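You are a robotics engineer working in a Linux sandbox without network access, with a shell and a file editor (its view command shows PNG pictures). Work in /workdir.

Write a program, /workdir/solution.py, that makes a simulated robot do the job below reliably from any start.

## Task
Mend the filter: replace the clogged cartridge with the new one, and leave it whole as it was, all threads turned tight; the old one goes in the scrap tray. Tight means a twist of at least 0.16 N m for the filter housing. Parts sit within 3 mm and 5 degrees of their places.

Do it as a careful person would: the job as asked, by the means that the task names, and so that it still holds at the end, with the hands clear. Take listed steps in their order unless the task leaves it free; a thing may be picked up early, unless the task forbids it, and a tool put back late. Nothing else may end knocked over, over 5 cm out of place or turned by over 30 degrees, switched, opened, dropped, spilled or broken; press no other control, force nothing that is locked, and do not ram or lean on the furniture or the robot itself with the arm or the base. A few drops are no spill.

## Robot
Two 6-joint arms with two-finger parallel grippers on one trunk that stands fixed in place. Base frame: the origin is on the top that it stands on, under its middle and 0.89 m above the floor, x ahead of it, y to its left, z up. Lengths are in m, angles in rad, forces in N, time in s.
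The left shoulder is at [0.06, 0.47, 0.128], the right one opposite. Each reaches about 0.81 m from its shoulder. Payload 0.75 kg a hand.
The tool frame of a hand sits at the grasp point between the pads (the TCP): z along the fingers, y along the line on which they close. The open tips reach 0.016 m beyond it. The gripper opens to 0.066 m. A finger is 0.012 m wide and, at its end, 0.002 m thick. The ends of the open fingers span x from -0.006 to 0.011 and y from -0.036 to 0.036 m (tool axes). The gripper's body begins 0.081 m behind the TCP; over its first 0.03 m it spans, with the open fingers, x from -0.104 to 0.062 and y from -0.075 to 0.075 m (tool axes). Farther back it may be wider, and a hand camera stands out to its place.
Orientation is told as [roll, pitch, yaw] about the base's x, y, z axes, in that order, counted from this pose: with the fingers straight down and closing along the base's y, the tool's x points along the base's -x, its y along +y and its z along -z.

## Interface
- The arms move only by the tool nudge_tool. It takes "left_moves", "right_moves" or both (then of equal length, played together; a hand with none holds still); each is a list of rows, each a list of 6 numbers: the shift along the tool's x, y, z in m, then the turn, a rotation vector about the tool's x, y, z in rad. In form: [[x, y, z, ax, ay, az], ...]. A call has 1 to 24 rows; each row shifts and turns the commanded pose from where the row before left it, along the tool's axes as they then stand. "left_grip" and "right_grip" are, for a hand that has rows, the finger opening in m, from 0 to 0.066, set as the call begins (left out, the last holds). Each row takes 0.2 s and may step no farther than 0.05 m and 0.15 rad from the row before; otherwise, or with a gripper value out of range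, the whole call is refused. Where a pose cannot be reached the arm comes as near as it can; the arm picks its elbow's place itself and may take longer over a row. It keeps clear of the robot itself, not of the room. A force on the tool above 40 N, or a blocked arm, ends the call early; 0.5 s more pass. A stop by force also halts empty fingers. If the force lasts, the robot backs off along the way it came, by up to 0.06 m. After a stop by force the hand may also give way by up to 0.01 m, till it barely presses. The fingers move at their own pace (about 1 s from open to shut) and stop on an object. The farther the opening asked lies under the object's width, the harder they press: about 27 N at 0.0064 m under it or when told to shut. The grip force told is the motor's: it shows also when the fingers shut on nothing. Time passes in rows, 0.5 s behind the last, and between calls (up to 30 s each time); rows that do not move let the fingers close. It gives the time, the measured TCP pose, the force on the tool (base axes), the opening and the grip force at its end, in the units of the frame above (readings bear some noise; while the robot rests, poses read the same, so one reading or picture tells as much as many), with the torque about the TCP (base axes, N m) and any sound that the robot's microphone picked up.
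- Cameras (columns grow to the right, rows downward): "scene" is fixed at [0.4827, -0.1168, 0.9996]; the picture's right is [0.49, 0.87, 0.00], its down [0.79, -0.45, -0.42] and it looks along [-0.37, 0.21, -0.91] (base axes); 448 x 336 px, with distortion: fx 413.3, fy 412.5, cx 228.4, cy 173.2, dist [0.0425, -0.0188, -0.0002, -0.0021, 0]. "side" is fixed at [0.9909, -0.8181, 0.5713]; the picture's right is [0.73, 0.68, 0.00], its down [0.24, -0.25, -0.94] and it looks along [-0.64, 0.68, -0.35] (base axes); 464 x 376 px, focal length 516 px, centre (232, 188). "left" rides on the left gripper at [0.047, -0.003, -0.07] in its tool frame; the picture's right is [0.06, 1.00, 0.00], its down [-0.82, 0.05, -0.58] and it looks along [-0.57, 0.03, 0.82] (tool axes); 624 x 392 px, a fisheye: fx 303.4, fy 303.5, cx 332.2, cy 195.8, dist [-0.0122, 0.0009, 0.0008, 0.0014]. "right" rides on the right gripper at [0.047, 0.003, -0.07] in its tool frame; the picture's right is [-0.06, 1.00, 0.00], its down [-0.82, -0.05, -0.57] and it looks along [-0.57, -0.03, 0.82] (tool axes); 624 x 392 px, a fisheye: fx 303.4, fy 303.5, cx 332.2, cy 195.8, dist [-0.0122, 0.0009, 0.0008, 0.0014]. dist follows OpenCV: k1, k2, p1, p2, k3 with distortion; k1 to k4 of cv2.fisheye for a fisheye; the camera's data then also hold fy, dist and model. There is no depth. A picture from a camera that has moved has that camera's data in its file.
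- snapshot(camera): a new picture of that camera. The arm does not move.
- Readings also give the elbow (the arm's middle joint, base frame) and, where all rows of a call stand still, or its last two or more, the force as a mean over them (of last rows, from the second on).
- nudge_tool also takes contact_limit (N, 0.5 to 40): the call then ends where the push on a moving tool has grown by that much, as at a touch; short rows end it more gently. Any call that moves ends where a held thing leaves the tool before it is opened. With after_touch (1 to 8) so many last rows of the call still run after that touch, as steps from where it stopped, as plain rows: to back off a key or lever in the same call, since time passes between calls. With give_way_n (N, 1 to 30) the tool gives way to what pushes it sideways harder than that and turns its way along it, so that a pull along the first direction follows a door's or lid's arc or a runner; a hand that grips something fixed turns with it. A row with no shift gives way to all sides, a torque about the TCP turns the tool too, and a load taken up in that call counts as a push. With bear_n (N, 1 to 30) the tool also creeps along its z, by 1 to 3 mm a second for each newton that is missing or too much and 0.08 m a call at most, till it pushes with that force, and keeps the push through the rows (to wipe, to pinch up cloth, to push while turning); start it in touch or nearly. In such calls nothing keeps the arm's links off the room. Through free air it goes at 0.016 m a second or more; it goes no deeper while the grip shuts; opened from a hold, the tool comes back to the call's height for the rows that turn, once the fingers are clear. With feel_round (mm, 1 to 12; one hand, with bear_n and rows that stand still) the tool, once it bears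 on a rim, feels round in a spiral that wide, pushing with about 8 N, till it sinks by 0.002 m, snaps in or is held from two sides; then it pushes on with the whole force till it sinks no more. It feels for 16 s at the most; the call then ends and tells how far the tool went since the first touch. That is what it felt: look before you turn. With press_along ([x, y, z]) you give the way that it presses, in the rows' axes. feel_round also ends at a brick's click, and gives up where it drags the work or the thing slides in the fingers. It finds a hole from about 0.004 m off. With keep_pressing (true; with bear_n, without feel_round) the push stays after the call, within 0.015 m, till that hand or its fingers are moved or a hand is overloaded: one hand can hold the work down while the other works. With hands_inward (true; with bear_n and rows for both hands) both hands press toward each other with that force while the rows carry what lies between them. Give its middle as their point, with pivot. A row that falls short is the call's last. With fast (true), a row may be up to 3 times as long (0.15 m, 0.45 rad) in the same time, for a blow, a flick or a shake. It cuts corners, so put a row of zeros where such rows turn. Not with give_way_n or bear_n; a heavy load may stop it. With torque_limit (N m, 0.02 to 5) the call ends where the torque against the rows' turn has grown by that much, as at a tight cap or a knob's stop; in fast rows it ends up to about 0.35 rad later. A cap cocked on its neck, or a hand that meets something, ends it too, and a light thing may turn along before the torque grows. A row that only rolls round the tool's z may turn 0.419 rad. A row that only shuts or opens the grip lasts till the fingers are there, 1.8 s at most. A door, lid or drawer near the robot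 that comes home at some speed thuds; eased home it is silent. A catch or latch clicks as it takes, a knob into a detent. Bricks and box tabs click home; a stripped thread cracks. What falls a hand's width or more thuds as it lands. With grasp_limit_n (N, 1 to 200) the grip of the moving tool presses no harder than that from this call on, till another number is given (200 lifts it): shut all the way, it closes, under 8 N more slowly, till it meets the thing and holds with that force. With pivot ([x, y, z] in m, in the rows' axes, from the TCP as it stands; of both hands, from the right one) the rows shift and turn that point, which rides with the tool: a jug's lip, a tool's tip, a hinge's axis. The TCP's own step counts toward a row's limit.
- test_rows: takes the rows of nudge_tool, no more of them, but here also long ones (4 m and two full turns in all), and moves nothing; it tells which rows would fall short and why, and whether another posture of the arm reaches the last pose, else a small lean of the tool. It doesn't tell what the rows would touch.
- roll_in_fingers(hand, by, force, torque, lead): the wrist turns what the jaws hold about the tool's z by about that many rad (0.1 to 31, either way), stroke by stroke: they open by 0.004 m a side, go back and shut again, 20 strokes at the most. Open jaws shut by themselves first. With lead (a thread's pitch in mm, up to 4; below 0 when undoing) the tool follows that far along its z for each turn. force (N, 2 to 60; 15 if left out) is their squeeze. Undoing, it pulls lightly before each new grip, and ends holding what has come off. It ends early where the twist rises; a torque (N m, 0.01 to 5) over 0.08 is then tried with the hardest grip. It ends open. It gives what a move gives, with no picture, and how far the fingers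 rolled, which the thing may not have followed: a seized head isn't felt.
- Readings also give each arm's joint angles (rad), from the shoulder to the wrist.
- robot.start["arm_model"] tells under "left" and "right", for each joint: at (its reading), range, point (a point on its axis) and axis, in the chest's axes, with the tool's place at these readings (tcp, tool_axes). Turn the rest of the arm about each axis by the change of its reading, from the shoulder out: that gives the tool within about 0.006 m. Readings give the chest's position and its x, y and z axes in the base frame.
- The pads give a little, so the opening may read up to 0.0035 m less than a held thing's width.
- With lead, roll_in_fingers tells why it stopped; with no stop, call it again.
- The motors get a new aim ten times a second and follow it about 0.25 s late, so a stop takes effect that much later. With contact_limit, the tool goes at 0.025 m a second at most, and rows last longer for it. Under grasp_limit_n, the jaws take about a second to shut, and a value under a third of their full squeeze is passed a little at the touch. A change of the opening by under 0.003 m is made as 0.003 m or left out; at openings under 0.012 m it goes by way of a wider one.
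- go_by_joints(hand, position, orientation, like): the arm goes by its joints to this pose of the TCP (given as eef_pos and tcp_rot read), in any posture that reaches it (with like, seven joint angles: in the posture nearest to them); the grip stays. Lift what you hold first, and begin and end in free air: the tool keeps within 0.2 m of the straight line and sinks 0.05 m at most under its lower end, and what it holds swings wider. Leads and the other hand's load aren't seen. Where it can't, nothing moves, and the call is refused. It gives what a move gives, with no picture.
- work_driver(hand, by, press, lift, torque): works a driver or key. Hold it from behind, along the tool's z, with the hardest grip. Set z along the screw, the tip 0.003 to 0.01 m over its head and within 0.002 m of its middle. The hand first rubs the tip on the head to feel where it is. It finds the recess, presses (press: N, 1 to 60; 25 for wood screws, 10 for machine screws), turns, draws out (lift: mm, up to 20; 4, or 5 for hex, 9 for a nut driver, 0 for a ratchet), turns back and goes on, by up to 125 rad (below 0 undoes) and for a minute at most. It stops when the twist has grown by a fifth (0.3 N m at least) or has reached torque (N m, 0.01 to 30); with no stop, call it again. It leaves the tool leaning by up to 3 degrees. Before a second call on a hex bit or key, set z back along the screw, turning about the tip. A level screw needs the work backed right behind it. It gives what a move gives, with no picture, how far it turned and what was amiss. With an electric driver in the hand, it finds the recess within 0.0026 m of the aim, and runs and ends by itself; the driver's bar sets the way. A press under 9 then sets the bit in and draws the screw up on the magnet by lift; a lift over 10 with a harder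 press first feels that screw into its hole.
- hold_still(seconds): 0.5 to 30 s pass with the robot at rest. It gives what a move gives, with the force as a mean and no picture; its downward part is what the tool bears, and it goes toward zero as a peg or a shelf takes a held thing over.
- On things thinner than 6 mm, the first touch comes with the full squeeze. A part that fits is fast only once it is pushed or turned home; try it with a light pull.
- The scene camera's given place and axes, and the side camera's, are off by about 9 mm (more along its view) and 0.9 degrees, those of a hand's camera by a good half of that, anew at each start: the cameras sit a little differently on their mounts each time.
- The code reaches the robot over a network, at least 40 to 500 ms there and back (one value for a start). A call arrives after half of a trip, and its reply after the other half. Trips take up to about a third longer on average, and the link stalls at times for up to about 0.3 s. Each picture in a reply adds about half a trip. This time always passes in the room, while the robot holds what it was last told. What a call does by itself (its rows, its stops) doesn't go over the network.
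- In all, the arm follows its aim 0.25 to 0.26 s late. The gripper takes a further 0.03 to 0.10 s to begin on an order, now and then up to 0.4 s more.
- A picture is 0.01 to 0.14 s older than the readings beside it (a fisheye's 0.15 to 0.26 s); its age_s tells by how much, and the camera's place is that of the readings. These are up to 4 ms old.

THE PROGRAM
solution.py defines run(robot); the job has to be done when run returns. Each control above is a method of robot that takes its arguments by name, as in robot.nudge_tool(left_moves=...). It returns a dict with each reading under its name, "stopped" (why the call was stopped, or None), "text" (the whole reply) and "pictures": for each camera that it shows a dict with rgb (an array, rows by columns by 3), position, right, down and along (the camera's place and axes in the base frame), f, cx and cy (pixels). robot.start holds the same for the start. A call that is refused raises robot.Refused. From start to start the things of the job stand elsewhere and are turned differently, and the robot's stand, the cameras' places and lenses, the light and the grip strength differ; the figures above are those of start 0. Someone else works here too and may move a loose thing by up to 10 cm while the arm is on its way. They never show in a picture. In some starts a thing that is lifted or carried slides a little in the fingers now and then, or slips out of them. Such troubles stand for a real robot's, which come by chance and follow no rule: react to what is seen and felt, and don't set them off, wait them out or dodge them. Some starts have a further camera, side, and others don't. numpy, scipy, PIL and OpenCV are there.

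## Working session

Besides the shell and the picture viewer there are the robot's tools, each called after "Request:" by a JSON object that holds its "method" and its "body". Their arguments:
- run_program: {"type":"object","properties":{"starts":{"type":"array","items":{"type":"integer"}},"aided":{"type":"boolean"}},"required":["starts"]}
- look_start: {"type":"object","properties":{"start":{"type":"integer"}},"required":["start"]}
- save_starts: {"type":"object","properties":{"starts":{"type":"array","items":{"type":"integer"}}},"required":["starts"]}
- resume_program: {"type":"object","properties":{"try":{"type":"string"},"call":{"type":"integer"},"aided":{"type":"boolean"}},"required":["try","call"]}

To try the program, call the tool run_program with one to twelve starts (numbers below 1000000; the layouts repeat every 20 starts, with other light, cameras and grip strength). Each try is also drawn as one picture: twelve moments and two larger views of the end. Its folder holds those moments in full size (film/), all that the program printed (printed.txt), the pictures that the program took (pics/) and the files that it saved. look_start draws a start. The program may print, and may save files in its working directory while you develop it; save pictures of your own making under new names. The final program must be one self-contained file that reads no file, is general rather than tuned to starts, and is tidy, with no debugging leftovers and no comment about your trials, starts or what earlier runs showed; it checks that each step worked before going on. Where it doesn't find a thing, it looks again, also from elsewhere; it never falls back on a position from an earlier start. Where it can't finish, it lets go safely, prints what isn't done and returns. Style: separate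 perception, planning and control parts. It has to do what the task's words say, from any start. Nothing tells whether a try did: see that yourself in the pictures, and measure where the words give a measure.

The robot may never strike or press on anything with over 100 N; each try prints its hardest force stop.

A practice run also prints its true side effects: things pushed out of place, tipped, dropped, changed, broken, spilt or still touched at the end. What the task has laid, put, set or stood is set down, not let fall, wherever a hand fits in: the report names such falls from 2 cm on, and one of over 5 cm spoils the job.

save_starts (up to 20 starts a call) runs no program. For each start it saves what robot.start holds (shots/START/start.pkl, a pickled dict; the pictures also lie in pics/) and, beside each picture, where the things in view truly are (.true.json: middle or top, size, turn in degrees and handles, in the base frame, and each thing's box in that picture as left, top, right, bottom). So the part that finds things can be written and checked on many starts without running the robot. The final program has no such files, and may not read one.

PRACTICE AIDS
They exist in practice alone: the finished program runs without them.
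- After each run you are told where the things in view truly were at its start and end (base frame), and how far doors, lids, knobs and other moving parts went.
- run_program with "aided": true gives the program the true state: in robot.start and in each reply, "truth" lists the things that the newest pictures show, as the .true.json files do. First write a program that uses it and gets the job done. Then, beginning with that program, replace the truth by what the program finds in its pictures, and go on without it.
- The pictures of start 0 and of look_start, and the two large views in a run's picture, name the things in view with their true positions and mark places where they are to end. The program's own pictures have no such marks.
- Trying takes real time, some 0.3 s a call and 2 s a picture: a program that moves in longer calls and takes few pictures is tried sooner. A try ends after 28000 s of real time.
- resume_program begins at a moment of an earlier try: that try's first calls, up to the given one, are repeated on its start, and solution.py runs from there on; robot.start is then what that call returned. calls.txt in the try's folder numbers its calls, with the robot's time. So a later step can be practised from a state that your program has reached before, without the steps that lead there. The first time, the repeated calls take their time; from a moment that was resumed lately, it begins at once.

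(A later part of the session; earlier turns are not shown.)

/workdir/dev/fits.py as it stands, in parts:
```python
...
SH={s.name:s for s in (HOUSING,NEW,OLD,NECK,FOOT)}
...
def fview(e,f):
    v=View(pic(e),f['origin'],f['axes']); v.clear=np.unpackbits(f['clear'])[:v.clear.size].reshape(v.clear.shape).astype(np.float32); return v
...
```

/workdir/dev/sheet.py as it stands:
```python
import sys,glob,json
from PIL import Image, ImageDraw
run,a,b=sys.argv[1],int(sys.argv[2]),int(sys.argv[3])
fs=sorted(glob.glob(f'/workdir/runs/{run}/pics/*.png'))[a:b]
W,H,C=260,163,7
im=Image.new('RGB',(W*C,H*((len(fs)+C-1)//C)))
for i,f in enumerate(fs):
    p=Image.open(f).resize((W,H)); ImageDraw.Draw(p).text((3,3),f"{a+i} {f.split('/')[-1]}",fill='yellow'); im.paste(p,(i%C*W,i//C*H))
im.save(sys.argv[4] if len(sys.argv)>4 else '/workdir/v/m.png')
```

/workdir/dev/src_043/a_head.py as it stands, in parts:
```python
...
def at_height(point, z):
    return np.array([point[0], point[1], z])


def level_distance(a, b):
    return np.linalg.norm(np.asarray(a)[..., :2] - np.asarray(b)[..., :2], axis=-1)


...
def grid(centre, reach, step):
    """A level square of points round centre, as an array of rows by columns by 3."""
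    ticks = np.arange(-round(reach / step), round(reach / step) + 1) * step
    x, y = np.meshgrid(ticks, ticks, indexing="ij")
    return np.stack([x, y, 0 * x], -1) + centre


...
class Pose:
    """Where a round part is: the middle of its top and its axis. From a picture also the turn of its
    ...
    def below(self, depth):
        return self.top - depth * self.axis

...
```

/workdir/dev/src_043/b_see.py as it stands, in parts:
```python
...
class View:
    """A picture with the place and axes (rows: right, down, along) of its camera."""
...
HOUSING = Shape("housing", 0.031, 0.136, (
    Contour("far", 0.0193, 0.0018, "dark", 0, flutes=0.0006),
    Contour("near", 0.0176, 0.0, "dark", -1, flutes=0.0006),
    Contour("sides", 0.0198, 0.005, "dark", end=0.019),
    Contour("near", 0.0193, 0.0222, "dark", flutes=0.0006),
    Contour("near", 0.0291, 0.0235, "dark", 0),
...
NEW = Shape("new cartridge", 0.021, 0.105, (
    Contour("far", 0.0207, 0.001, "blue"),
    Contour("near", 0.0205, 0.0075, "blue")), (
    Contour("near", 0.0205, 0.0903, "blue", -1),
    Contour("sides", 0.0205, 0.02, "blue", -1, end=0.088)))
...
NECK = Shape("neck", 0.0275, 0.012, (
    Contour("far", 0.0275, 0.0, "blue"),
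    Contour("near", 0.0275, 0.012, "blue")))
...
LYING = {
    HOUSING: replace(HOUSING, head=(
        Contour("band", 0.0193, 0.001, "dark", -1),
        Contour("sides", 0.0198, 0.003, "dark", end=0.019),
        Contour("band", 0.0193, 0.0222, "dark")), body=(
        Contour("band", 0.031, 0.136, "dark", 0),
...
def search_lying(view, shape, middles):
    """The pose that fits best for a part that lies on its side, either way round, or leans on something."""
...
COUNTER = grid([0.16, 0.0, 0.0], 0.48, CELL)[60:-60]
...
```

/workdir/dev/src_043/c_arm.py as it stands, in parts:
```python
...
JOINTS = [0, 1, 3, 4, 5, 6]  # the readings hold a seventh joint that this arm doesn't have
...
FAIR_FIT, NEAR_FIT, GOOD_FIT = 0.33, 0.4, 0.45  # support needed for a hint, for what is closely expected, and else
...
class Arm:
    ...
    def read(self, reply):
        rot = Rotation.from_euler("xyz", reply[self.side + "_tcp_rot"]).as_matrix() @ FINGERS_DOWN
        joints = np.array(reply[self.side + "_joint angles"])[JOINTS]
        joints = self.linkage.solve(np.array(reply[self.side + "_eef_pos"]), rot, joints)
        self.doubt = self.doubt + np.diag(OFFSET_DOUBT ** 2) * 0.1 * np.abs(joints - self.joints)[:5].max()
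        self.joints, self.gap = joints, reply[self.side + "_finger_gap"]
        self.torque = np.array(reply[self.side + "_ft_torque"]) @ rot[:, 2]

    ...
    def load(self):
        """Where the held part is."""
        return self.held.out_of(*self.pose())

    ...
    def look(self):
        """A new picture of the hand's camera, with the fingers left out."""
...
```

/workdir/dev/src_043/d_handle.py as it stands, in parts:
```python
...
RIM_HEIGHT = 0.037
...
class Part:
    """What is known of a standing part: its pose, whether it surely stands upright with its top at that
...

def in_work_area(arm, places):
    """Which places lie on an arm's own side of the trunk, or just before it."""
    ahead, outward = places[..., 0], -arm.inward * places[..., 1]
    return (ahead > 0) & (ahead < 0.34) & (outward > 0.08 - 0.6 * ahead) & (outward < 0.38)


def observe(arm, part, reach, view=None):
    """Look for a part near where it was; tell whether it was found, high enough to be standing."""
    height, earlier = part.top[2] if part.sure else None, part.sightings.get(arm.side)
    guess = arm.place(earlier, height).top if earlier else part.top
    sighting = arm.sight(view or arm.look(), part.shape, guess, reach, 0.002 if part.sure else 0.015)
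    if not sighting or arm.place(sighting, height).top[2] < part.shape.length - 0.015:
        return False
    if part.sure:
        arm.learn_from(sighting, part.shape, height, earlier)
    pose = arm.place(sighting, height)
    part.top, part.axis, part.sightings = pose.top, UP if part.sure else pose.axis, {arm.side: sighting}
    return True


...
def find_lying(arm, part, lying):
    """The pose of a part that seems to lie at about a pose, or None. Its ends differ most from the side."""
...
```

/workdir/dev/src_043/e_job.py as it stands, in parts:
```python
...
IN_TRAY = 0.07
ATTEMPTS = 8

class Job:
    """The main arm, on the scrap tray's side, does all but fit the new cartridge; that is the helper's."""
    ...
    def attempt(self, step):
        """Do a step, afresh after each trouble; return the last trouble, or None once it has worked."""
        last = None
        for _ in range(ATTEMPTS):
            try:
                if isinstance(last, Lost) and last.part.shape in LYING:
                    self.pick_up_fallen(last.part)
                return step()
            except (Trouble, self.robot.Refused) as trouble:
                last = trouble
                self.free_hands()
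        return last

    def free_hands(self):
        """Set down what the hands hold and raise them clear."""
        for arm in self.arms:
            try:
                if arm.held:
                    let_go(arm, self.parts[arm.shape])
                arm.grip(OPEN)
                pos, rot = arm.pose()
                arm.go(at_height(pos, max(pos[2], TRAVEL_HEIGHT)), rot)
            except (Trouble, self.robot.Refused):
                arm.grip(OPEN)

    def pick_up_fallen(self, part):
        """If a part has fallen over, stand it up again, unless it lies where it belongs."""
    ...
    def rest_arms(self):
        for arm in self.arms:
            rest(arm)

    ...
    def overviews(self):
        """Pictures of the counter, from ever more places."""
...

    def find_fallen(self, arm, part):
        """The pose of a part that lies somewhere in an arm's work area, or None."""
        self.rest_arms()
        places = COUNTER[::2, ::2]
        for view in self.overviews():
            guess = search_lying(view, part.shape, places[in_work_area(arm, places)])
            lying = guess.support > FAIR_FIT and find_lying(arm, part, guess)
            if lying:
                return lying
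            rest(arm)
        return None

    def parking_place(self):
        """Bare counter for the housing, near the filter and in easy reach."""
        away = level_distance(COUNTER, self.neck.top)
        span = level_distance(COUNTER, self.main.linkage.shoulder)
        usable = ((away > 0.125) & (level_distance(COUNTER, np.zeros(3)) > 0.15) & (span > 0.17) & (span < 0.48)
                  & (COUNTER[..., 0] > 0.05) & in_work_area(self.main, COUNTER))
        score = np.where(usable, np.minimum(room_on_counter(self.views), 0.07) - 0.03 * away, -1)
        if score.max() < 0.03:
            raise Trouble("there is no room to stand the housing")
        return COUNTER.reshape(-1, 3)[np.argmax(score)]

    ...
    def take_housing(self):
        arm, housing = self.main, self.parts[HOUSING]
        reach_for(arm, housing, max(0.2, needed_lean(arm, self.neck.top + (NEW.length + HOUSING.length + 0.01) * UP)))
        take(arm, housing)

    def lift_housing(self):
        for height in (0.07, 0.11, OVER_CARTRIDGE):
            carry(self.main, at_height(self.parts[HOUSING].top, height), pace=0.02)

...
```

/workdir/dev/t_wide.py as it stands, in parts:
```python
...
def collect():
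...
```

```bash
cd /workdir; python - <<'E'
import re
p='src/d_handle.py'; s=open(p).read()
old=s[s.index('def in_work_area'):s.index('def observe')]
new='''def in_work_area(arm, places):
    """Which places lie on an arm's own side of the trunk, or just before it."""
    ahead, outward = places[..., 0], -arm.inward * places[..., 1]
    return (ahead > 0.05) & (ahead < 0.34) & (outward > 0.08 - 0.6 * ahead) & (outward < 0.38)


def rolling_range(arm, part):
    """The places of the counter that a fallen part may have rolled to, as far as an arm can fetch it from there."""
    places = grid(at_height(part.top, 0.0), 0.3, 0.008)
    span = level_distance(places, arm.linkage.shoulder)
    return places[(places[..., 0] > -0.02) & (span > 0.1) & (span < 0.62) & (level_distance(places, part.top) < 0.3)
                  & (level_distance(places, np.zeros(3)) > 0.075)]


'''
s=s.replace(old,new); open(p,'w').write(s)
p='src/e_job.py'; s=open(p).read()
old=s[s.index('    def find_fallen'):s.index('    def parking_place')]
new='''    def find_fallen(self, arm, part):
        """The pose of a part that lies somewhere within an arm's reach, or None."""
        self.rest_arms()
        guesses = [search_lying(view, part.shape, rolling_range(arm, part)) for view in self.overviews()]
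        for guess in sorted(guesses, key=lambda guess: -guess.support):
            lying = guess.support > FAIR_FIT and find_lying(arm, part, guess)
            if lying:
                return lying
        return None

'''
s=s.replace(old,new)
s=s.replace("& (COUNTER[..., 0] > 0.05) & in_work_area(self.main, COUNTER))","& in_work_area(self.main, COUNTER))")
open(p,'w').write(s)
E
./build.sh; cat dev/lib.py | head -20
cat > dev/t_wide2.py <<'E'
from t_wide import *
from types import SimpleNamespace as NS
def one(a):
    run,i,e,f,t=a; sh=SH[f['shape'][6:]]; v=fview(e,f); old=Pose(*f['pose']); c=np.array(t['centre'])
    arm=NS(linkage=NS(shoulder=np.array([0.06,0.47*np.sign(c[1]),0.128])))
    er=lambda p: level_distance(p.below(sh.length/2),c)*1000
    w=search_lying(v,sh,rolling_range(arm,NS(top=np.array([0.3,0.1*np.sign(c[1]),0]) if sh is HOUSING else c+[0.1,0,0])))
    return '%s %d %s %s at %s tilt %d old %.2f e%.0f | new %.2f e%.0f %s'%(run[-12:],i,e['cam'],sh.name[:4],c[:2].round(2),t['tilt'],old.support,er(old),w.support,er(w),w.top.round(2))
if __name__=='__main__':
    jobs=collect()[::-1][:53]; print(len(jobs))
    with Pool(2) as p:
        for r in p.imap(one,jobs): print(r,flush=True)
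E
OMP_NUM_THREADS=1 timeout 570 python dev/t_wide2.py
```

```text
1409 solution.py
import sys, glob, pickle, time; sys.path.insert(0,'/workdir/dev')
import numpy as np
np.set_printoptions(precision=4, suppress=True, linewidth=200)
for _f in sorted(glob.glob('/workdir/src/[a-z]_*.py')): exec(compile(open(_f).read(),_f,'exec'))
from geo import mosaic, dots, draw, big
def L(r): return pickle.load(open(sorted(glob.glob('/workdir/runs/%s'%r))[-1]+'/log.pkl','rb'))
def toolpose(e):
    s=e['cam']; return np.array(e['read'][s+'_eef_pos']), Rotation.from_euler('xyz',e['read'][s+'_tcp_rot']).as_matrix()@FINGERS_DOWN
def overlay(view,shape,pose,k=2,size=110,dbg=None,label=""):
    im=big(view.picture,k)
    for c in shape.contours:
        p=view.project(trace(c,pose,view.origin,48)[0])
        if c.kind=='sides': draw(im,p[:24],k,(0,255,0)); draw(im,p[24:],k,(0,255,0))
        else: draw(im,p,k,(0,255,0))
    if dbg is not None: dots(im,dbg[0][~dbg[1]&dbg[2]],k,(255,0,0),1)
    c=view.project(pose.below(min(shape.length,0.06)/2)); x=int(np.clip(c[0]-size,0,view.rgb.shape[1]-2*size)*k); y=int(np.clip(c[1]-size,0,view.rgb.shape[0]-2*size)*k)
    im=im[y:y+int(2*size*k),x:x+int(2*size*k)].copy(); cv2.putText(im,'%s %.2f'%(label,pose.support),(3,14),0,.5,(255,255,0),1)
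    return im
def rays(view,uv):
    p=view.picture; k=p['dist']; x=(uv[...,0]-p['cx'])/p['f']; y=(uv[...,1]-p['cy'])/p['fy']; td=np.hypot(x,y); t=td.copy()
53
045_start432 57 right hous at [0.38 0.13] tilt 90 old 0.40 e311 | new 0.32 e327 [ 0.06 -0.06  0.14]
045_start432 55 left hous at [0.38 0.13] tilt 90 old 0.34 e314 | new 0.78 e12 [0.43 0.17 0.04]
045_start432 53 side hous at [0.38 0.13] tilt 90 old 0.50 e340 | new 0.44 e139 [0.43 0.06 0.13]
045_start432 51 scene hous at [0.38 0.13] tilt 90 old 0.33 e379 | new 0.76 e17 [0.44 0.19 0.03]
042_start217 6 scene new  at [ 0.14 -0.33] tilt 40 old 0.50 e1 | new 0.49 e3 [ 0.13 -0.37  0.09]
041_start217 10 scene new  at [ 0.19 -0.29] tilt 90 old 0.47 e1 | new 0.47 e4 [ 0.14 -0.3   0.02]
041_start217 6 scene new  at [ 0.14 -0.33] tilt 40 old 0.45 e16 | new 0.50 e3 [ 0.13 -0.37  0.09]
s/029_start7 7 scene new  at [0.13 0.25] tilt 90 old 0.46 e19 | new 0.45 e19 [0.1  0.27 0.03]
/029_start40 9 scene new  at [0.08 0.29] tilt 90 old 0.46 e25 | new 0.46 e26 [0.11 0.3  0.02]
s/029_start4 11 right new  at [ 0.42 -0.34] tilt 90 old 0.31 e660 | new 0.29 e220 [ 0.4  -0.17  0.03]
s/029_start4 10 left new  at [ 0.42 -0.34] tilt 90 old 0.30 e679 | new 0.30 e214 [ 0.41 -0.15  0.09]
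s/029_start4 9 side new  at [ 0.42 -0.34] tilt 90 old 0.25 e80 | new 0.29 e42 [ 0.5  -0.32  0.1 ]
s/029_start4 8 scene new  at [ 0.42 -0.34] tilt 90 old 0.24 e649 | new 0.40 e10 [ 0.42 -0.29  0.02]
/029_start19 20 scene new  at [ 0.16 -0.3 ] tilt 90 old 0.36 e27 | new 0.37 e21 [ 0.21 -0.32  0.  ]
/029_start19 17 side new  at [ 0.17 -0.18] tilt 96 old 0.55 e25 | new 0.56 e20 [ 0.19 -0.15  0.02]
/029_start19 16 scene new  at [ 0.17 -0.18] tilt 96 old 0.33 e20 | new 0.34 e22 [ 0.19 -0.15  0.01]
/029_start19 8 scene new  at [ 0.18 -0.18] tilt 96 old 0.33 e22 | new 0.35 e20 [ 0.19 -0.15  0.02]
/029_start18 9 scene new  at [ 0.24 -0.24] tilt 84 old 0.67 e15 | new 0.70 e15 [ 0.2  -0.25  0.03]
/029_start16 12 scene new  at [0.16 0.31] tilt 85 old 0.40 e13 | new 0.37 e20 [0.11 0.31 0.02]
/029_start11 9 scene new  at [0.13 0.26] tilt 84 old 0.55 e29 | new 0.55 e32 [0.09 0.21 0.04]
s/029_start1 9 scene new  at [ 0.04 -0.21] tilt 86 old 0.45 e18 | new 0.45 e18 [ 0.01 -0.2   0.01]
/028_start40 69 left new  at [0.03 0.27] tilt 86 old 0.73 e8 | new 0.69 e6 [-0.    0.32  0.04]
/028_start40 68 side new  at [0.03 0.27] tilt 86 old 0.32 e20 | new 0.32 e17 [0.04 0.22 0.03]
/028_start40 47 right new  at [0.1  0.32] tilt 69 old 0.25 e103 | new 0.24 e87 [0.19 0.25 0.01]
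/028_start40 44 left new  at [0.1  0.32] tilt 69 old 0.71 e9 | new 0.75 e10 [0.07 0.37 0.06]
/028_start40 43 side new  at [0.1  0.32] tilt 69 old 0.29 e24 | new 0.34 e18 [0.1  0.27 0.03]
/028_start40 41 scene new  at [0.1  0.32] tilt 69 old 0.48 e34 | new 0.48 e25 [0.07 0.37 0.08]
s/027_start8 53 scene clog at [0.19 0.27] tilt 90 old 0.73 e15 | new 0.60 e19 [0.18 0.24 0.01]
s/027_start8 34 scene hous at [0.11 0.09] tilt 90 old 0.71 e18 | new 0.69 e18 [0.18 0.1  0.02]
s/027_start8 31 right hous at [0.06 0.11] tilt 90 old 0.35 e62 | new 0.51 e40 [0.04 0.03 0.02]
s/027_start8 30 left hous at [0.06 0.11] tilt 90 old 0.30 e215 | new 0.31 e215 [0.23 0.19 0.13]
s/027_start8 27 side hous at [0.06 0.11] tilt 90 old 0.38 e75 | new 0.37 e21 [-0.    0.15  0.11]
s/027_start8 24 scene hous at [0.06 0.11] tilt 90 old 0.44 e93 | new 0.39 e17 [0.03 0.06 0.04]
s/027_start5 39 scene hous at [0.24 0.17] tilt 90 old 0.82 e14 | new 0.84 e14 [0.29 0.17 0.02]
s/027_start5 31 scene hous at [0.27 0.16] tilt 90 old 0.63 e14 | new 0.62 e14 [0.32 0.15 0.02]
s/027_start5 28 scene hous at [0.27 0.14] tilt 90 old 0.70 e15 | new 0.71 e14 [0.32 0.15 0.02]
s/027_start5 25 scene hous at [0.26 0.13] tilt 90 old 0.71 e15 | new 0.72 e13 [0.31 0.11 0.02]
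s/027_start3 51 scene clog at [0.1  0.21] tilt 90 old 0.70 e14 | new 0.63 e12 [0.13 0.18 0.03]
s/027_start3 32 scene hous at [0.22 0.14] tilt 90 old 0.61 e11 | new 0.62 e11 [0.24 0.21 0.04]
s/027_start3 24 scene hous at [0.24 0.19] tilt 90 old 0.79 e15 | new 0.78 e15 [0.22 0.27 0.03]
s/027_start2 31 right hous at [-0.02  0.23] tilt 90 old 0.56 e23 | new 0.34 e298 [ 0.07 -0.06  0.13]
s/027_start2 29 left hous at [-0.02  0.23] tilt 90 old 0.39 e236 | new 0.43 e249 [0.15 0.29 0.06]
s/027_start2 27 side hous at [-0.02  0.23] tilt 90 old 0.50 e276 | new 0.57 e277 [0.23 0.13 0.03]
s/027_start2 26 scene hous at [-0.02  0.23] tilt 90 old 0.25 e205 | new 0.37 e498 [0.46 0.05 0.04]
/027_start13 27 scene hous at [0.03 0.1 ] tilt 90 old 0.84 e22 | new 0.51 e543 [0.62 0.11 0.11]
/027_start10 26 scene hous at [ 0.2  -0.15] tilt 90 old 0.71 e21 | new 0.69 e21 [ 0.13 -0.1   0.04]
s/026_start5 77 scene clog at [0.13 0.26] tilt 90 old 0.81 e15 | new 0.74 e17 [0.07 0.24 0.02]
s/026_start5 58 scene hous at [0.27 0.16] tilt 90 old 0.63 e15 | new 0.65 e18 [0.32 0.15 0.03]
s/026_start5 34 right hous at [0.27 0.13] tilt 90 old 0.33 e441 | new 0.31 e255 [ 0.04 -0.07  0.13]
s/026_start5 31 left hous at [0.27 0.13] tilt 90 old 0.82 e15 | new 0.72 e31 [0.35 0.08 0.01]
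s/026_start5 29 side hous at [0.27 0.13] tilt 90 old 0.44 e86 | new 0.47 e89 [0.22 0.18 0.04]
s/026_start5 26 scene hous at [0.27 0.13] tilt 90 old 0.74 e15 | new 0.76 e15 [0.32 0.11 0.02]
s/026_start4 56 scene clog at [0.06 0.26] tilt 90 old 0.66 e10 | new 0.57 e11 [0.13 0.27 0.02]
```

Request:
{"method": "save_starts", "body": {"starts": [432]}}

```text
shots/432: start.pkl, pics/000_scene.true.json, pics/000_right.true.json, pics/000_left.true.json, pics/000_side.true.json
```

```bash
cd /workdir; python - <<'E'
p='src/d_handle.py'; s=open(p).read()
old=s[s.index('def rolling_range'):s.index('def observe')]
new='''def rolling_range(arm):
    """The places of the counter from which an arm can fetch a part that has rolled away."""
    places = grid([0.23, 0.0, 0.0], 0.6, 0.008)
    span = level_distance(places, arm.linkage.shoulder)
    return places[(np.abs(places[..., 0] - 0.23) < 0.26) & (span > 0.1) & (span < 0.62)
                  & (level_distance(places, np.zeros(3)) > 0.075)]


'''
s=s.replace(old,new); open(p,'w').write(s)
p='src/e_job.py'; s=open(p).read()
s=s.replace("rolling_range(arm, part)","rolling_range(arm)")
open(p,'w').write(s)
s=open('dev/t_wide2.py').read()
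s=s.replace("rolling_range(arm,NS(top=np.array([0.3,0.1*np.sign(c[1]),0]) if sh is HOUSING else c+[0.1,0,0]))","rolling_range(arm)").replace("[::-1][:53]","[::-1][:53]; jobs=[j for j in jobs if 'hous' in j[3]['shape'] or '029_start4' in j[0] or '029_start19' in j[0]]")
open('dev/t_wide2.py','w').write(s)
E
cat > dev/exp_432.py <<'E'

# ---- practice only: go on from the moment after the slip
def _run0(robot):
    now = robot.start
    robot.start = pickle.load(open("/workdir/shots/432/start.pkl", "rb"))
    job = Job(robot)
    for arm in job.arms:
        arm.joints = np.array(now[arm.side + "_joint angles"])[JOINTS]; arm.read(now); arm.aim = arm.joints
    job.main, job.helper = job.arms
    job.spares_tray, job.scrap_tray = np.array([0.172, -0.272, 0]), np.array([0.085, 0.257, 0])
    job.views = [View(robot.start["pictures"]["scene"])]
    job.neck = Part(NECK, [0.155, 0.025, RIM_HEIGHT])
    job.parts[NEW] = Part(NEW, [0.155, 0.025, 0.13])
    job.parts[HOUSING] = Part(HOUSING, [0.313, 0.063, 0.136]); job.parts[HOUSING].sure = False
    job.main.offsets = np.array([0, -2, 3, 33, -4, 83]) / 1000
    job.main.look()
    def step():
        job.take_housing(); job.lift_housing()
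    print(job.attempt(step))
E
./build.sh dev dev/exp_432.py; OMP_NUM_THREADS=1 timeout 570 python dev/t_wide2.py
```

```text
1516 solution.py
35
045_start432 57 right hous at [0.38 0.13] tilt 90 old 0.40 e311 | new 0.32 e327 [ 0.06 -0.06  0.14]
045_start432 55 left hous at [0.38 0.13] tilt 90 old 0.34 e314 | new 0.78 e12 [0.43 0.17 0.04]
045_start432 53 side hous at [0.38 0.13] tilt 90 old 0.50 e340 | new 0.51 e341 [0.07 0.28 0.12]
045_start432 51 scene hous at [0.38 0.13] tilt 90 old 0.33 e379 | new 0.75 e20 [0.44 0.2  0.03]
/029_start40 9 scene new  at [0.08 0.29] tilt 90 old 0.46 e25 | new 0.45 e28 [0.11 0.3  0.02]
s/029_start4 11 right new  at [ 0.42 -0.34] tilt 90 old 0.31 e660 | new 0.31 e254 [ 0.13 -0.35  0.01]
s/029_start4 10 left new  at [ 0.42 -0.34] tilt 90 old 0.30 e679 | new 0.23 e289 [ 0.11 -0.29  0.03]
s/029_start4 9 side new  at [ 0.42 -0.34] tilt 90 old 0.25 e80 | new 0.24 e348 [ 0.2  -0.1   0.09]
s/029_start4 8 scene new  at [ 0.42 -0.34] tilt 90 old 0.24 e649 | new 0.49 e20 [ 0.43 -0.3  -0.01]
/029_start19 20 scene new  at [ 0.16 -0.3 ] tilt 90 old 0.36 e27 | new 0.37 e18 [ 0.21 -0.32  0.01]
/029_start19 17 side new  at [ 0.17 -0.18] tilt 96 old 0.55 e25 | new 0.54 e9 [ 0.19 -0.14  0.02]
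/029_start19 16 scene new  at [ 0.17 -0.18] tilt 96 old 0.33 e20 | new 0.35 e13 [ 0.18 -0.14  0.03]
/029_start19 8 scene new  at [ 0.18 -0.18] tilt 96 old 0.33 e22 | new 0.35 e15 [ 0.19 -0.14  0.03]
s/027_start8 34 scene hous at [0.11 0.09] tilt 90 old 0.71 e18 | new 0.69 e18 [0.18 0.1  0.02]
s/027_start8 31 right hous at [0.06 0.11] tilt 90 old 0.35 e62 | new 0.42 e59 [0.14 0.11 0.05]
s/027_start8 30 left hous at [0.06 0.11] tilt 90 old 0.30 e215 | new 0.30 e20 [0.07 0.07 0.13]
s/027_start8 27 side hous at [0.06 0.11] tilt 90 old 0.38 e75 | new 0.36 e57 [-0.02  0.11  0.13]
s/027_start8 24 scene hous at [0.06 0.11] tilt 90 old 0.44 e93 | new 0.43 e19 [0.03 0.07 0.03]
s/027_start5 39 scene hous at [0.24 0.17] tilt 90 old 0.82 e14 | new 0.84 e14 [0.29 0.17 0.02]
s/027_start5 31 scene hous at [0.27 0.16] tilt 90 old 0.63 e14 | new 0.62 e14 [0.32 0.15 0.02]
s/027_start5 28 scene hous at [0.27 0.14] tilt 90 old 0.70 e15 | new 0.71 e15 [0.32 0.15 0.02]
s/027_start5 25 scene hous at [0.26 0.13] tilt 90 old 0.71 e15 | new 0.73 e13 [0.31 0.11 0.02]
s/027_start3 32 scene hous at [0.22 0.14] tilt 90 old 0.61 e11 | new 0.62 e11 [0.24 0.21 0.04]
s/027_start3 24 scene hous at [0.24 0.19] tilt 90 old 0.79 e15 | new 0.78 e15 [0.22 0.27 0.03]
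s/027_start2 31 right hous at [-0.02  0.23] tilt 90 old 0.56 e23 | new 0.57 e6 [-0.06  0.18  0.03]
s/027_start2 29 left hous at [-0.02  0.23] tilt 90 old 0.39 e236 | new 0.51 e225 [ 0.12  0.28 -0.01]
s/027_start2 27 side hous at [-0.02  0.23] tilt 90 old 0.50 e276 | new 0.93 e27 [-0.08  0.21  0.05]
s/027_start2 26 scene hous at [-0.02  0.23] tilt 90 old 0.25 e205 | new 0.38 e498 [0.46 0.05 0.04]
/027_start13 27 scene hous at [0.03 0.1 ] tilt 90 old 0.84 e22 | new 0.85 e23 [0.08 0.02 0.02]
/027_start10 26 scene hous at [ 0.2  -0.15] tilt 90 old 0.71 e21 | new 0.69 e21 [ 0.13 -0.1   0.04]
s/026_start5 58 scene hous at [0.27 0.16] tilt 90 old 0.63 e15 | new 0.62 e17 [0.32 0.15 0.03]
s/026_start5 34 right hous at [0.27 0.13] tilt 90 old 0.33 e441 | new 0.32 e159 [ 0.42 -0.03  0.01]
s/026_start5 31 left hous at [0.27 0.13] tilt 90 old 0.82 e15 | new 0.72 e31 [0.35 0.08 0.01]
s/026_start5 29 side hous at [0.27 0.13] tilt 90 old 0.44 e86 | new 0.47 e89 [0.22 0.18 0.04]
s/026_start5 26 scene hous at [0.27 0.13] tilt 90 old 0.74 e15 | new 0.76 e15 [0.32 0.11 0.02]
```

Request:
{"method": "resume_program", "body": {"try": "045_start432", "call": 188, "aided": true}}

```text
start 432: the program ran to its end; ended at 801 s after 124 calls; force stops 0; side effects: wf housing is still touched; picture: runs/047_start432/film.png
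truly, at the start (base frame, m): water filter base middle [0.149, -0.016, 0.098], turned -103.0 degrees; new cartridge middle [0.136, -0.258, 0.057], turned -111.0 degrees; filter housing middle [0.159, 0.029, 0.093], turned -103.0 degrees; scrap top [0.085, 0.258, 0.004], turned -96.0 degrees; water filter leaflet middle [0.461, -0.09, 0.133], turned -111.0 degrees; blue saucer tray middle [0.172, -0.272, 0.006], turned -111.0 degrees; scrap tray middle [0.085, 0.258, 0.015], turned -96.0 degrees
truly, at the end (base frame, m): water filter base middle [0.149, -0.016, 0.098], turned -103.0 degrees; new cartridge middle [0.159, 0.029, 0.078], turned -29.0 degrees; filter housing middle [0.344, 0.071, 0.219], turned -13.0 degrees; clogged cartridge middle [0.09, 0.275, 0.057], turned -115.0 degrees; scrap top [0.085, 0.257, 0.004], turned -96.0 degrees; water filter leaflet middle [0.461, -0.09, 0.133], turned -111.0 degrees; blue saucer tray middle [0.172, -0.272, 0.006], turned -111.0 degrees; scrap tray middle [0.085, 0.257, 0.015], turned -96.0 degrees
trouble at call 11 the housing can't be found
trouble at call 47 the housing has slipped out of the fingers
trouble at call 64 the housing can't be found
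None
calls 124 pics 28 t 800.8
```

```bash
cd /workdir; cut -c1-220 runs/047_start432/trace.txt | grep -v "fit housing r0.[01]4 \|offs" | sed -n 6,130p; python dev/sheet.py 047_start432 0 42
```

```text
#8 t358 l spot/travel/go n11   p [220.8, 63.6, 251.0] gap 66.0 Fz -6.2 Tz 0.12  
#10 t364 l spot/travel/go n10   p [336.0, 26.6, 249.7] gap 66.0 Fz 7.3 Tz -0.08  
!!!!! TROUBLE the housing can't be found
#12 t367 l attempt/free_hands/grip n1 0.066  p [336.1, 27.0, 249.8] gap 66.0 Fz 7.0 Tz -0.07  
#13 t369 l attempt/free_hands/go n5   p [336.0, 26.2, 250.6] gap 66.0 Fz 6.3 Tz -0.07  
#14 t370 r attempt/free_hands/grip n1 0.066  p [305.0, -428.3, 329.0] gap 65.8 Fz -0.1 Tz 0.03  
#15 t372 r attempt/free_hands/go n4   p [305.0, -428.3, 329.0] gap 65.8 Fz -1.1 Tz -0.00  
#16 t377 l rest/travel/go n22   p [295.0, 421.7, 323.5] gap 66.0 Fz 1.2 Tz -0.11  
#17 t378 r rest/travel/go n5   p [300.2, -420.4, 328.3] gap 65.8 Fz -4.5 Tz -0.08  
   pic6 lying housing sup 0.76 flipped 0.27 top [440.0, 195.7, 25.8] axis [0.72 0.7  0.05] ([0.382, 0.131, 0.031], 90, 'err', [9.4, 17.3, -8.4])
   pic7 lying housing sup 0.50 flipped 0.12 top [65.1, 279.3, 122.7] axis [0.14 0.74 0.66] ([0.382, 0.131, 0.031], 90, 'err', [-326.7, 98.2, 46.8])
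#21 t414 l overviews/travel/go n44   p [240.1, 260.7, 326.7] gap 66.0 Fz -6.3 Tz -0.08  
#24 t425 l rest/travel/go n44   p [302.1, 419.0, 326.7] gap 66.0 Fz -6.8 Tz 0.09  
   pic8 lying housing sup 0.75 flipped 0.23 top [428.8, 164.8, 36.0] axis [ 0.74  0.67 -0.02] ([0.382, 0.131, 0.031], 90, 'err', [-3.6, -11.7, 6.3])
#26 t447 r overviews/travel/go n44   p [240.1, -257.6, 328.2] gap 65.8 Fz -6.5 Tz 0.08  
   seat right 0.95 [-2.2, -0.5, -3.8]
#29 t457 r rest/travel/go n44   p [298.8, -420.2, 330.2] gap 65.8 Fz -5.3 Tz -0.07  
   pic9 lying housing sup 0.31 flipped 0.22 top [70.7, -68.1, 131.5] axis [-0.74 -0.19  0.64] ([0.382, 0.131, 0.031], 90, 'err', [-260.9, -186.0, 56.9])
#30 t473 l find_lying/feel_down/go n8   p [302.9, 419.7, 253.6] gap 66.0 Fz 4.4 Tz -0.13  
#31 t477 l find_lying/feel_down/go n18   p [364.4, 169.7, 247.9] gap 66.0 Fz -3.5 Tz -0.08  
#32 t479 l find_lying/feel_down/go n5   p [368.0, 171.0, 233.5] gap 66.0 Fz 4.3 Tz -0.12  
#33 t481 l find_lying/feel_down/go n6  {'contact_limit': 16} p [367.6, 171.3, 224.8] gap 66.0 Fz 4.0 Tz -0.14  
   pic10 lying housing sup 0.91 flipped 0.13 top [429.0, 169.9, 33.4] axis [0.74 0.68 0.01] ([0.382, 0.131, 0.031], 90, 'err', [-3.2, -7.0, 1.5])
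#35 t491 l find_lying/feel_down/go n6   p [367.9, 172.2, 249.5] gap 66.0 Fz -6.7 Tz -0.07  
#36 t493 l find_lying/feel_down/go n6   p [361.0, 141.5, 250.4] gap 66.0 Fz -7.1 Tz 0.13  
#37 t495 l find_lying/feel_down/go n5   p [362.9, 140.8, 230.2] gap 66.0 Fz 3.8 Tz -0.11  
#38 t499 l find_lying/feel_down/go n14  {'contact_limit': 16} p [362.4, 142.9, 171.6] gap 66.0 Fz 3.8 Tz -0.12  
   pic11 lying housing sup 0.86 flipped 0.13 top [429.7, 168.9, 29.8] axis [ 0.75  0.66 -0.04] ([0.382, 0.131, 0.031], 90, 'err', [-3.2, -7.0, 1.7])
#40 t510 l take_lying/feel_down/go n8   p [362.4, 145.2, 250.1] gap 66.0 Fz -5.7 Tz 0.05  
#42 t518 l take_lying/feel_down/go n31   p [426.8, 163.3, 246.9] gap 66.0 Fz 5.5 Tz 0.05  
#43 t519 l take_lying/feel_down/go n5   p [425.5, 164.5, 228.7] gap 66.0 Fz 5.4 Tz -0.09  
#45 t530 l take_lying/feel_down/go n34  {'contact_limit': 16} p [426.6, 166.3, 39.1] gap 66.0 Fz 2.8 Tz -0.07  
#46 t531 l take_lying/take/grip n1 0  p [425.9, 165.7, 38.0] gap 38.9 Fz 3.1 Tz 0.02  
#47 t534.4 SLIP the housing has slipped out of the fingers [422.4, 166.5, 131.9]  stopped in row 9 (left hand): the held thing left the tool; the commanded pose is now the measured one []
!!!!! TROUBLE the housing has slipped out of the fingers
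#48 t536 l let_go/release/grip n1 0.066  p [422.6, 166.4, 131.8] gap 65.5 Fz 1.2 Tz -0.07  
#49 t538 l let_go/release/go n8   p [419.6, 170.4, 171.8] gap 65.5 Fz -4.4 Tz 0.12  
#50 t539 l attempt/free_hands/grip n1 0.066  p [419.7, 170.3, 172.1] gap 65.5 Fz -3.8 Tz 0.08  
#51 t542 l attempt/free_hands/go n8   p [418.3, 173.1, 255.5] gap 65.5 Fz -6.7 Tz 0.08  
#52 t542 r attempt/free_hands/grip n1 0.066  p [301.0, -421.0, 331.8] gap 65.8 Fz 0.9 Tz -0.03  
#53 t544 r attempt/free_hands/go n4   p [301.0, -421.0, 331.8] gap 65.8 Fz -0.2 Tz -0.02  
#55 t551 l spot/travel/go n29   p [395.4, 187.7, 246.5] gap 65.5 Fz 5.2 Tz -0.06  
#57 t556 l spot/travel/go n8   p [337.7, 237.8, 251.8] gap 65.5 Fz 4.6 Tz -0.10  
#59 t562 l spot/travel/go n9   p [435.7, 262.1, 253.2] gap 65.5 Fz -6.2 Tz -0.09  
#61 t568 l spot/travel/go n11   p [332.1, 136.7, 249.6] gap 65.5 Fz -6.2 Tz 0.11  
#63 t574 l spot/travel/go n10   p [452.7, 140.2, 252.5] gap 65.5 Fz 4.3 Tz -0.11  
!!!!! TROUBLE the housing can't be found
#65 t578 l attempt/free_hands/grip n1 0.066  p [453.0, 140.5, 252.0] gap 65.5 Fz 3.9 Tz -0.15  
#66 t580 l attempt/free_hands/go n4   p [452.8, 140.6, 252.1] gap 65.5 Fz 2.8 Tz -0.12  
#67 t581 r attempt/free_hands/grip n1 0.066  p [301.0, -421.1, 331.7] gap 65.8 Fz -0.3 Tz -0.02  
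#68 t582 r attempt/free_hands/go n4   p [301.0, -421.1, 331.7] gap 65.8 Fz 0.1 Tz -0.01  
#69 t587 l rest/travel/go n19   p [298.5, 421.6, 326.0] gap 65.5 Fz 5.2 Tz -0.07  
#70 t588 r rest/travel/go n5   p [299.6, -420.5, 330.5] gap 65.8 Fz 3.2 Tz -0.11  
   pic17 lying housing sup 0.78 flipped 0.24 top [433.0, 195.1, 33.5] axis [0.72 0.69 0.03] ([0.379, 0.134, 0.031], 90, 'err', [4.8, 14.2, 0.3])
   pic18 lying housing sup 0.44 flipped 0.18 top [186.5, 535.3, 27.9] axis [ 0.78 -0.63  0.01] ([0.379, 0.134, 0.031], 90, 'err', [-245.3, 444.1, -3.5])
#74 t624 l overviews/travel/go n44   p [239.3, 256.9, 329.2] gap 65.5 Fz -4.2 Tz -0.08  
#77 t634 l rest/travel/go n44   p [300.7, 420.3, 329.1] gap 65.5 Fz -6.6 Tz 0.07  
   pic19 lying housing sup 0.76 flipped 0.23 top [426.0, 167.5, 35.9] axis [ 0.74  0.67 -0.02] ([0.379, 0.134, 0.031], 90, 'err', [-3.6, -12.0, 6.2])
#79 t655 r overviews/travel/go n44   p [239.6, -259.2, 330.0] gap 65.8 Fz -3.6 Tz -0.00  
#82 t666 r rest/travel/go n45   p [300.0, -420.7, 330.8] gap 65.8 Fz -6.5 Tz -0.05  
   pic20 lying housing sup 0.31 flipped 0.25 top [16.5, 6.5, 32.5] axis [-0.67 -0.74 -0.03] ([0.379, 0.134, 0.031], 90, 'err', [-316.8, -77.1, 3.2])
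#83 t682 l find_lying/feel_down/go n8   p [298.4, 421.5, 248.8] gap 65.5 Fz 4.7 Tz 0.00  
#84 t687 l find_lying/feel_down/go n18   p [360.2, 170.8, 249.9] gap 65.5 Fz -5.2 Tz -0.08  
#85 t688 l find_lying/feel_down/go n5   p [360.6, 170.6, 225.8] gap 65.5 Fz 3.6 Tz -0.12  
#86 t690 l find_lying/feel_down/go n5  {'contact_limit': 16} p [359.8, 172.1, 223.7] gap 65.5 Fz 4.2 Tz -0.11  
   pic21 lying housing sup 0.91 flipped 0.12 top [426.5, 171.7, 32.2] axis [ 0.74  0.67 -0.  ] ([0.379, 0.134, 0.031], 90, 'err', [-3.1, -7.7, 1.5])
#88 t701 l find_lying/feel_down/go n6   p [360.5, 172.5, 249.7] gap 65.5 Fz -5.1 Tz -0.07  
#89 t703 l find_lying/feel_down/go n6   p [356.6, 144.5, 251.2] gap 65.5 Fz -7.0 Tz 0.10  
#90 t704 l find_lying/feel_down/go n5   p [360.0, 146.5, 229.9] gap 65.5 Fz 4.6 Tz -0.09  
#91 t709 l find_lying/feel_down/go n14  {'contact_limit': 16} p [360.4, 145.5, 169.0] gap 65.5 Fz 3.1 Tz 0.02  
   pic22 lying housing sup 0.83 flipped 0.12 top [427.1, 171.0, 29.9] axis [ 0.75  0.66 -0.04] ([0.379, 0.134, 0.031], 90, 'err', [-3.1, -7.7, 1.6])
#93 t720 l take_lying/feel_down/go n8   p [360.7, 144.1, 251.1] gap 65.5 Fz -5.7 Tz 0.05  
#95 t728 l take_lying/feel_down/go n31   p [422.4, 166.9, 248.9] gap 65.5 Fz 3.3 Tz 0.08  
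#96 t729 l take_lying/feel_down/go n5   p [423.8, 167.7, 230.0] gap 65.5 Fz 5.9 Tz -0.07  
#98 t740 l take_lying/feel_down/go n34  {'contact_limit': 16} p [421.3, 167.1, 32.8] gap 65.5 Fz 3.0 Tz -0.07  
#99 t742 l take_lying/take/grip n1 0  p [421.7, 167.0, 31.8] gap 38.6 Fz 4.0 Tz -0.09  
#100 t746 l stand_up/take_lying/go n21   p [423.2, 167.9, 247.5] foot [326.1, 83.0, 249.4] Fz -9.2 Tz 0.07  
#102 t754 l stand_up/take_lying/go n29   p [421.7, 166.6, 247.6] foot [330.8, 241.0, 194.2] Fz 5.2 Tz -0.06  
#103 t758 l pick_up_fallen/stand_up/go n16   p [312.0, 64.7, 252.0] foot [194.9, 64.9, 197.7] Fz -9.5 Tz 0.10  
#104 t763 l stand_up/carry/go n24   p [308.0, 65.3, 204.5] foot [310.2, 65.9, 75.5] Fz 1.8 Tz 0.04  
#105 t765 l set_down/carry/go n5   p [307.8, 63.5, 203.9] foot [309.9, 63.6, 74.9] Fz -2.9 Tz 0.03  
#106 t767 l set_down/carry/go n6   p [309.8, 63.8, 168.8] foot [312.3, 63.4, 39.8] Fz 2.1 Tz 0.04  
   pic23 fit housing r0.008 sup 0.18 top [313.3, 60.0, 174.9] d [0.4, -4.2, -0.6] ax [-2.  -0.5] T [0.329, 0.07, 0.108] tilt 10 yaw -8.0 err [-15.7, -10.0, -1.1]
   in fingers sup 0.26 top [332.5, 63.4, 172.8] ax [-56.3   0.2]
#108 t771 l set_down/carry/go n7   p [310.0, 64.2, 141.6] foot [312.9, 64.8, 12.6] Fz 1.8 Tz 0.03  
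#109 t773 l set_down/lower/go n10   p [315.5, 64.2, 132.1] foot [320.5, 62.9, 3.2] Fz 8.2 Tz 0.23  
#110 t775 l release/open_fingers/grip n1 0.0426  p [315.4, 64.3, 131.0] gap 42.7 Fz 6.1 Tz 0.18  
#111 t776 l release/open_fingers/grip n1 0.066  p [315.3, 64.7, 129.5] gap 65.8 Fz 6.2 Tz 0.11  
   pic24 fit housing r0.02 sup 0.25 top [299.3, 80.0, 137.0] d [-18.7, 15.7, -2.2] ax [-5.1  5.7] T [0.334, 0.078, 0.072] tilt 10 yaw -7.0 err [-34.7, 2.0, -3.0]
#113 t780 l set_down/release/go n8   p [315.9, 61.4, 174.1] gap 65.8 Fz -5.2 Tz -0.08  
   pic25 fit housing r0.02 sup 0.74 top [337.3, 64.2, 134.7] d [16.7, 1.3, -1.3] ax [-1.9 -0.2] T [0.343, 0.071, 0.068] tilt 0 yaw -14.0 err [-5.7, -6.8, -1.3]
#116 t787 l reach_for/straddle/go n27   p [323.9, 76.0, 174.9] gap 65.8 Fz -0.7 Tz -0.09  
   pic26 fit housing r0.025 sup 0.78 top [334.0, 56.2, 144.9] d [2.0, -7.5, 8.9] ax [0.3 2. ] T [0.343, 0.07, 0.068] tilt 0 yaw -14.0 err [-9.0, -13.8, 8.9]
#118 t790 l straddle/centre/go n7   p [339.8, 65.7, 135.9] gap 65.8 Fz -2.0 Tz -0.10  
#119 t791 l straddle/centre/trim n4   p [338.6, 66.1, 135.8] gap 65.8 Fz -1.2 Tz -0.07  
   pic27 fit housing r0.015 sup 0.66 top [338.1, 66.4, 137.1] d [-0.6, 0.8, 1.1] ax [-0.2 -0.1] T [0.343, 0.07, 0.068] tilt 0 yaw -14.0 err [-4.9, -3.6, 1.1]
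#121 t794 l take_housing/take/grip n1 0  p [338.4, 65.4, 135.6] gap 39.1 Fz 2.5 Tz 0.07  
#122 t796 l lift_housing/carry/go n10   p [335.9, 65.7, 202.4] foot [335.2, 66.1, 66.7] Fz -5.0 Tz 0.07  
#123 t799 l lift_housing/carry/go n8   p [338.6, 67.0, 245.8] foot [338.1, 66.8, 110.1] Fz -7.5 Tz -0.07  
#124 t801 l lift_housing/carry/go n7   p [338.2, 65.8, 286.1] foot [338.8, 65.6, 150.4] Fz -11.0 Tz -0.12  
```

View /workdir/runs/047_start432/film.png

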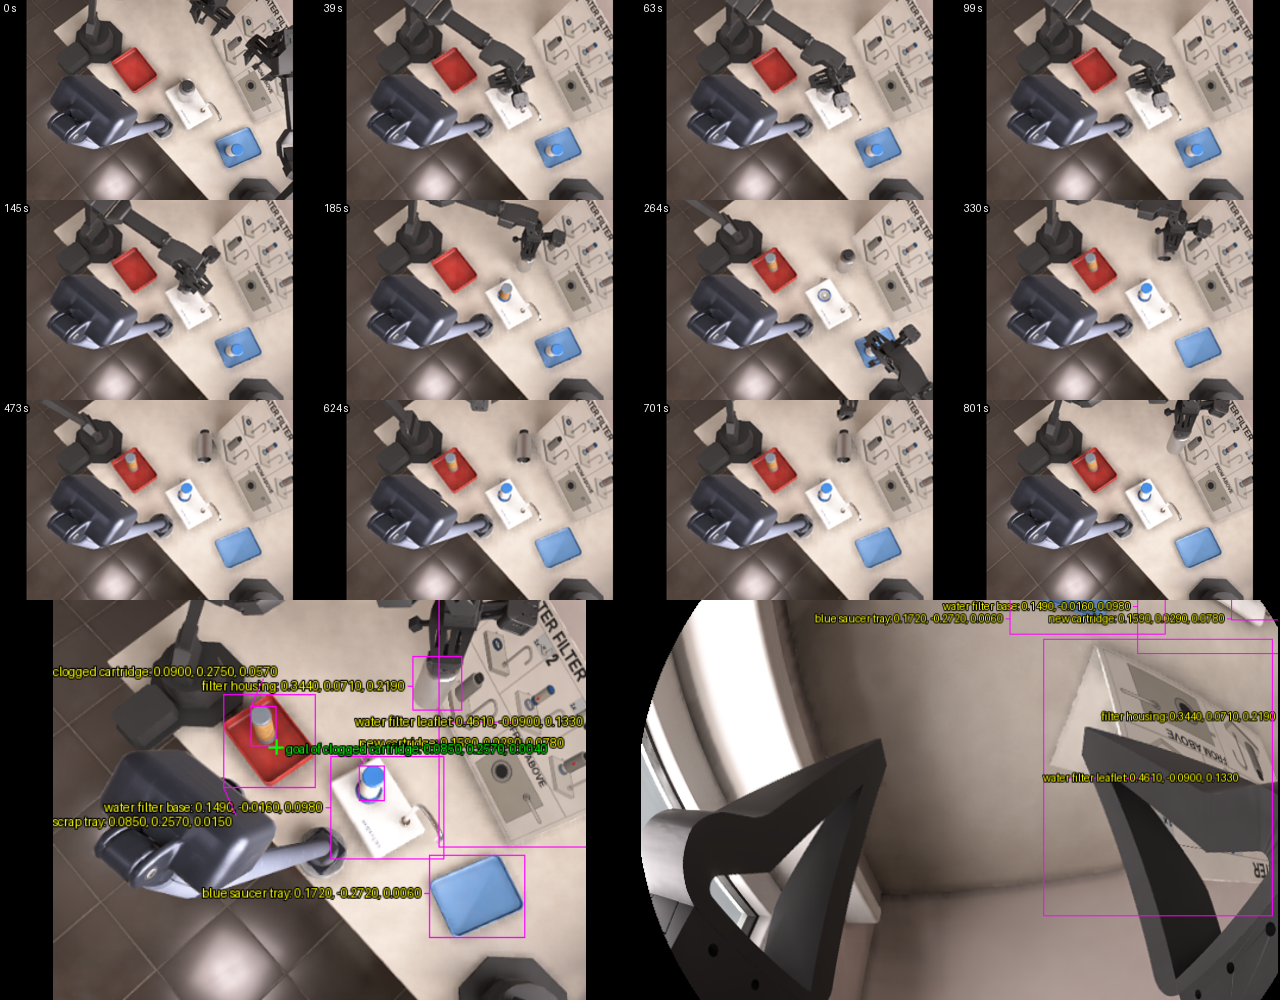

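```bash
cd /workdir; python - <<'E'
p='src/e_job.py'; s=open(p).read()
old=s[s.index('        last = None\n        for _ in range(ATTEMPTS)'):s.index('    def free_hands')]
new='''        last = fallen = None
        for _ in range(ATTEMPTS):
            try:
                if fallen:
                    self.pick_up_fallen(fallen)
                fallen = None
                return step()
            except (Trouble, self.robot.Refused) as trouble:
                last = trouble
                if isinstance(trouble, Lost) and trouble.part.shape in LYING:
                    fallen = trouble.part
                self.free_hands()
        return last

'''
s=s.replace(old,new).replace("ATTEMPTS = 8","ATTEMPTS = 10")
open(p,'w').write(s)
E
cat dev/exp_topple.py; cat runs/029_start*/printed.txt | cut -c1-150 | head -80; for r in runs/027_start*; do echo $r; cat $r/printed.txt | grep -v "^ \|Traceback\|SystemError" | cut -c1-120; done
```

```text
# ---- practice only: lay the new cartridge down somewhere, and pick it up again
def _exp(robot):
    job = Job(robot); job.survey()
    arm, new = job.helper, job.parts[NEW]
    rng = np.random.default_rng(int(abs(robot.start["left_eef_pos"][0] * 1e5 + robot.start["right_eef_pos"][1] * 1e6)))
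    tray = new.top.copy()
    show_fingertips(arm, new.top)
    reach_for(arm, new, 0.1, 0.0 if level_distance(new.top, arm.linkage.shoulder) < 0.35 else None)
    take(arm, new)
    arm.go(arm.pose()[0] + 0.06 * UP, arm.pose()[1])
    where = at_height(tray + rng.uniform(-0.03, 0.03, 3), 0.125)
    yaw = rng.uniform(-np.pi, np.pi)
    arm.go(at_height(where, 0.17), tool_axes(0, 0.1))
    arm.go(where + 0.02 * UP, turn(0.55 * heading(yaw)) @ tool_axes(0, 0.1))
    release(arm)
    rest(arm); note('===== pick up')
    first = [1]
    def step():
        if first: first.pop(); raise Lost(new)
        spot(arm, new, arm.linkage.bearing(new.top))
    print("result:", job.attempt(step)); rest(arm); job.overview()
_run0 = _exp
trouble at call 33 the new cartridge can't be found
result: None
calls 78 pics 16 t 212.8
trouble at call 31 the new cartridge can't be found
result: None
calls 76 pics 16 t 238.7
trouble at call 31 the new cartridge can't be found
result: None
calls 66 pics 16 t 214.8
trouble at call 28 the new cartridge can't be found
result: None
calls 55 pics 14 t 190.7
trouble at call 37 the new cartridge can't be found
result: None
calls 82 pics 19 t 220.0
trouble at call 30 the new cartridge can't be found
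result: None
calls 76 pics 17 t 226.6
trouble at call 30 the new cartridge can't be found
trouble at call 59 the new cartridge has slipped out of the fingers
trouble at call 75 the new cartridge can't be found
trouble at call 116 the new cartridge can't be found
result: None
calls 159 pics 27 t 456.6
trouble at call 29 the new cartridge can't be found
trouble at call 63 the new cartridge can't be found
trouble at call 105 the new cartridge can't be found
trouble at call 147 the new cartridge can't be found
trouble at call 164 a place is out of reach
trouble at call 179 the new cartridge can't be found
trouble at call 196 a place is out of reach
trouble at call 211 the new cartridge can't be found
result: the new cartridge can't be found
calls 218 pics 54 t 830.5
trouble at call 30 the new cartridge can't be found
result: None
calls 77 pics 16 t 236.4
trouble at call 26 the new cartridge can't be found
result: None
calls 72 pics 14 t 220.8
runs/027_start10
trouble at call 101 tipped over for practice
trouble at call 118 the housing can't be found
trouble at call 194 tipped over for practice
calls 232 pics 49 t 516.6
runs/027_start13
trouble at call 95 the housing has slipped out of the fingers
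trouble at call 121 tipped over for practice
trouble at call 138 the housing can't be found
trouble at call 169 the housing lies where the hand can't get at it
trouble at call 183 the housing can't be found
trouble at call 214 the housing lies where the hand can't get at it
trouble at call 228 the housing can't be found
trouble at call 259 the housing lies where the hand can't get at it
Stopped: the housing lies where the hand can't get at it. Not done: take the housing off; put the clogged cartridge in t
calls 263 pics 46 t 634.2
runs/027_start2
trouble at call 107 tipped over for practice
trouble at call 124 the housing can't be found
trouble at call 184 the fingers have missed the housing
trouble at call 197 the left arm was stopped: out of reach
trouble at call 203 the left arm was stopped: out of reach
trouble at call 209 the left arm was stopped: out of reach
trouble at call 215 the left arm was stopped: out of reach
trouble at call 221 the left arm was stopped: out of reach
Stopped: the left arm was stopped: out of reach. Not done: take the housing off; put the clogged cartridge in the scrap 
calls 226 pics 34 t 501.2
runs/027_start3
trouble at call 96 tipped over for practice
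trouble at call 113 the housing can't be found
trouble at call 138 the fingers have missed the housing
trouble at call 154 the housing can't be found
trouble at call 231 tipped over for practice
trouble at call 248 the clogged cartridge can't be found
calls 270 pics 54 t 623.6
runs/027_start5
trouble at call 103 tipped over for practice
trouble at call 119 the housing can't be found
trouble at call 155 the housing can't be found
trouble at call 191 the housing can't be found
trouble at call 214 the fingers have missed the housing
trouble at call 236 the housing can't be found
trouble at call 259 the fingers have missed the housing
trouble at call 316 tipped over for practice
trouble at call 333 the clogged cartridge can't be found
trouble at call 365 the clogged cartridge can't be found
trouble at call 397 the clogged cartridge can't be found
trouble at call 429 the clogged cartridge can't be found
trouble at call 461 the clogged cartridge can't be found
trouble at call 493 the clogged cartridge can't be found
trouble at call 525 the clogged cartridge can't be found
Stopped: the clogged cartridge can't be found. Not done: put the clogged cartridge in the scrap tray; fit the new cartri
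calls 529 pics 112 t 1518.1
runs/027_start8
trouble at call 108 tipped over for practice
trouble at call 125 the housing can't be found
trouble at call 208 the housing can't be found
trouble at call 286 tipped over for practice
trouble at call 302 the clogged cartridge can't be found
calls 321 pics 56 t 898.5
```

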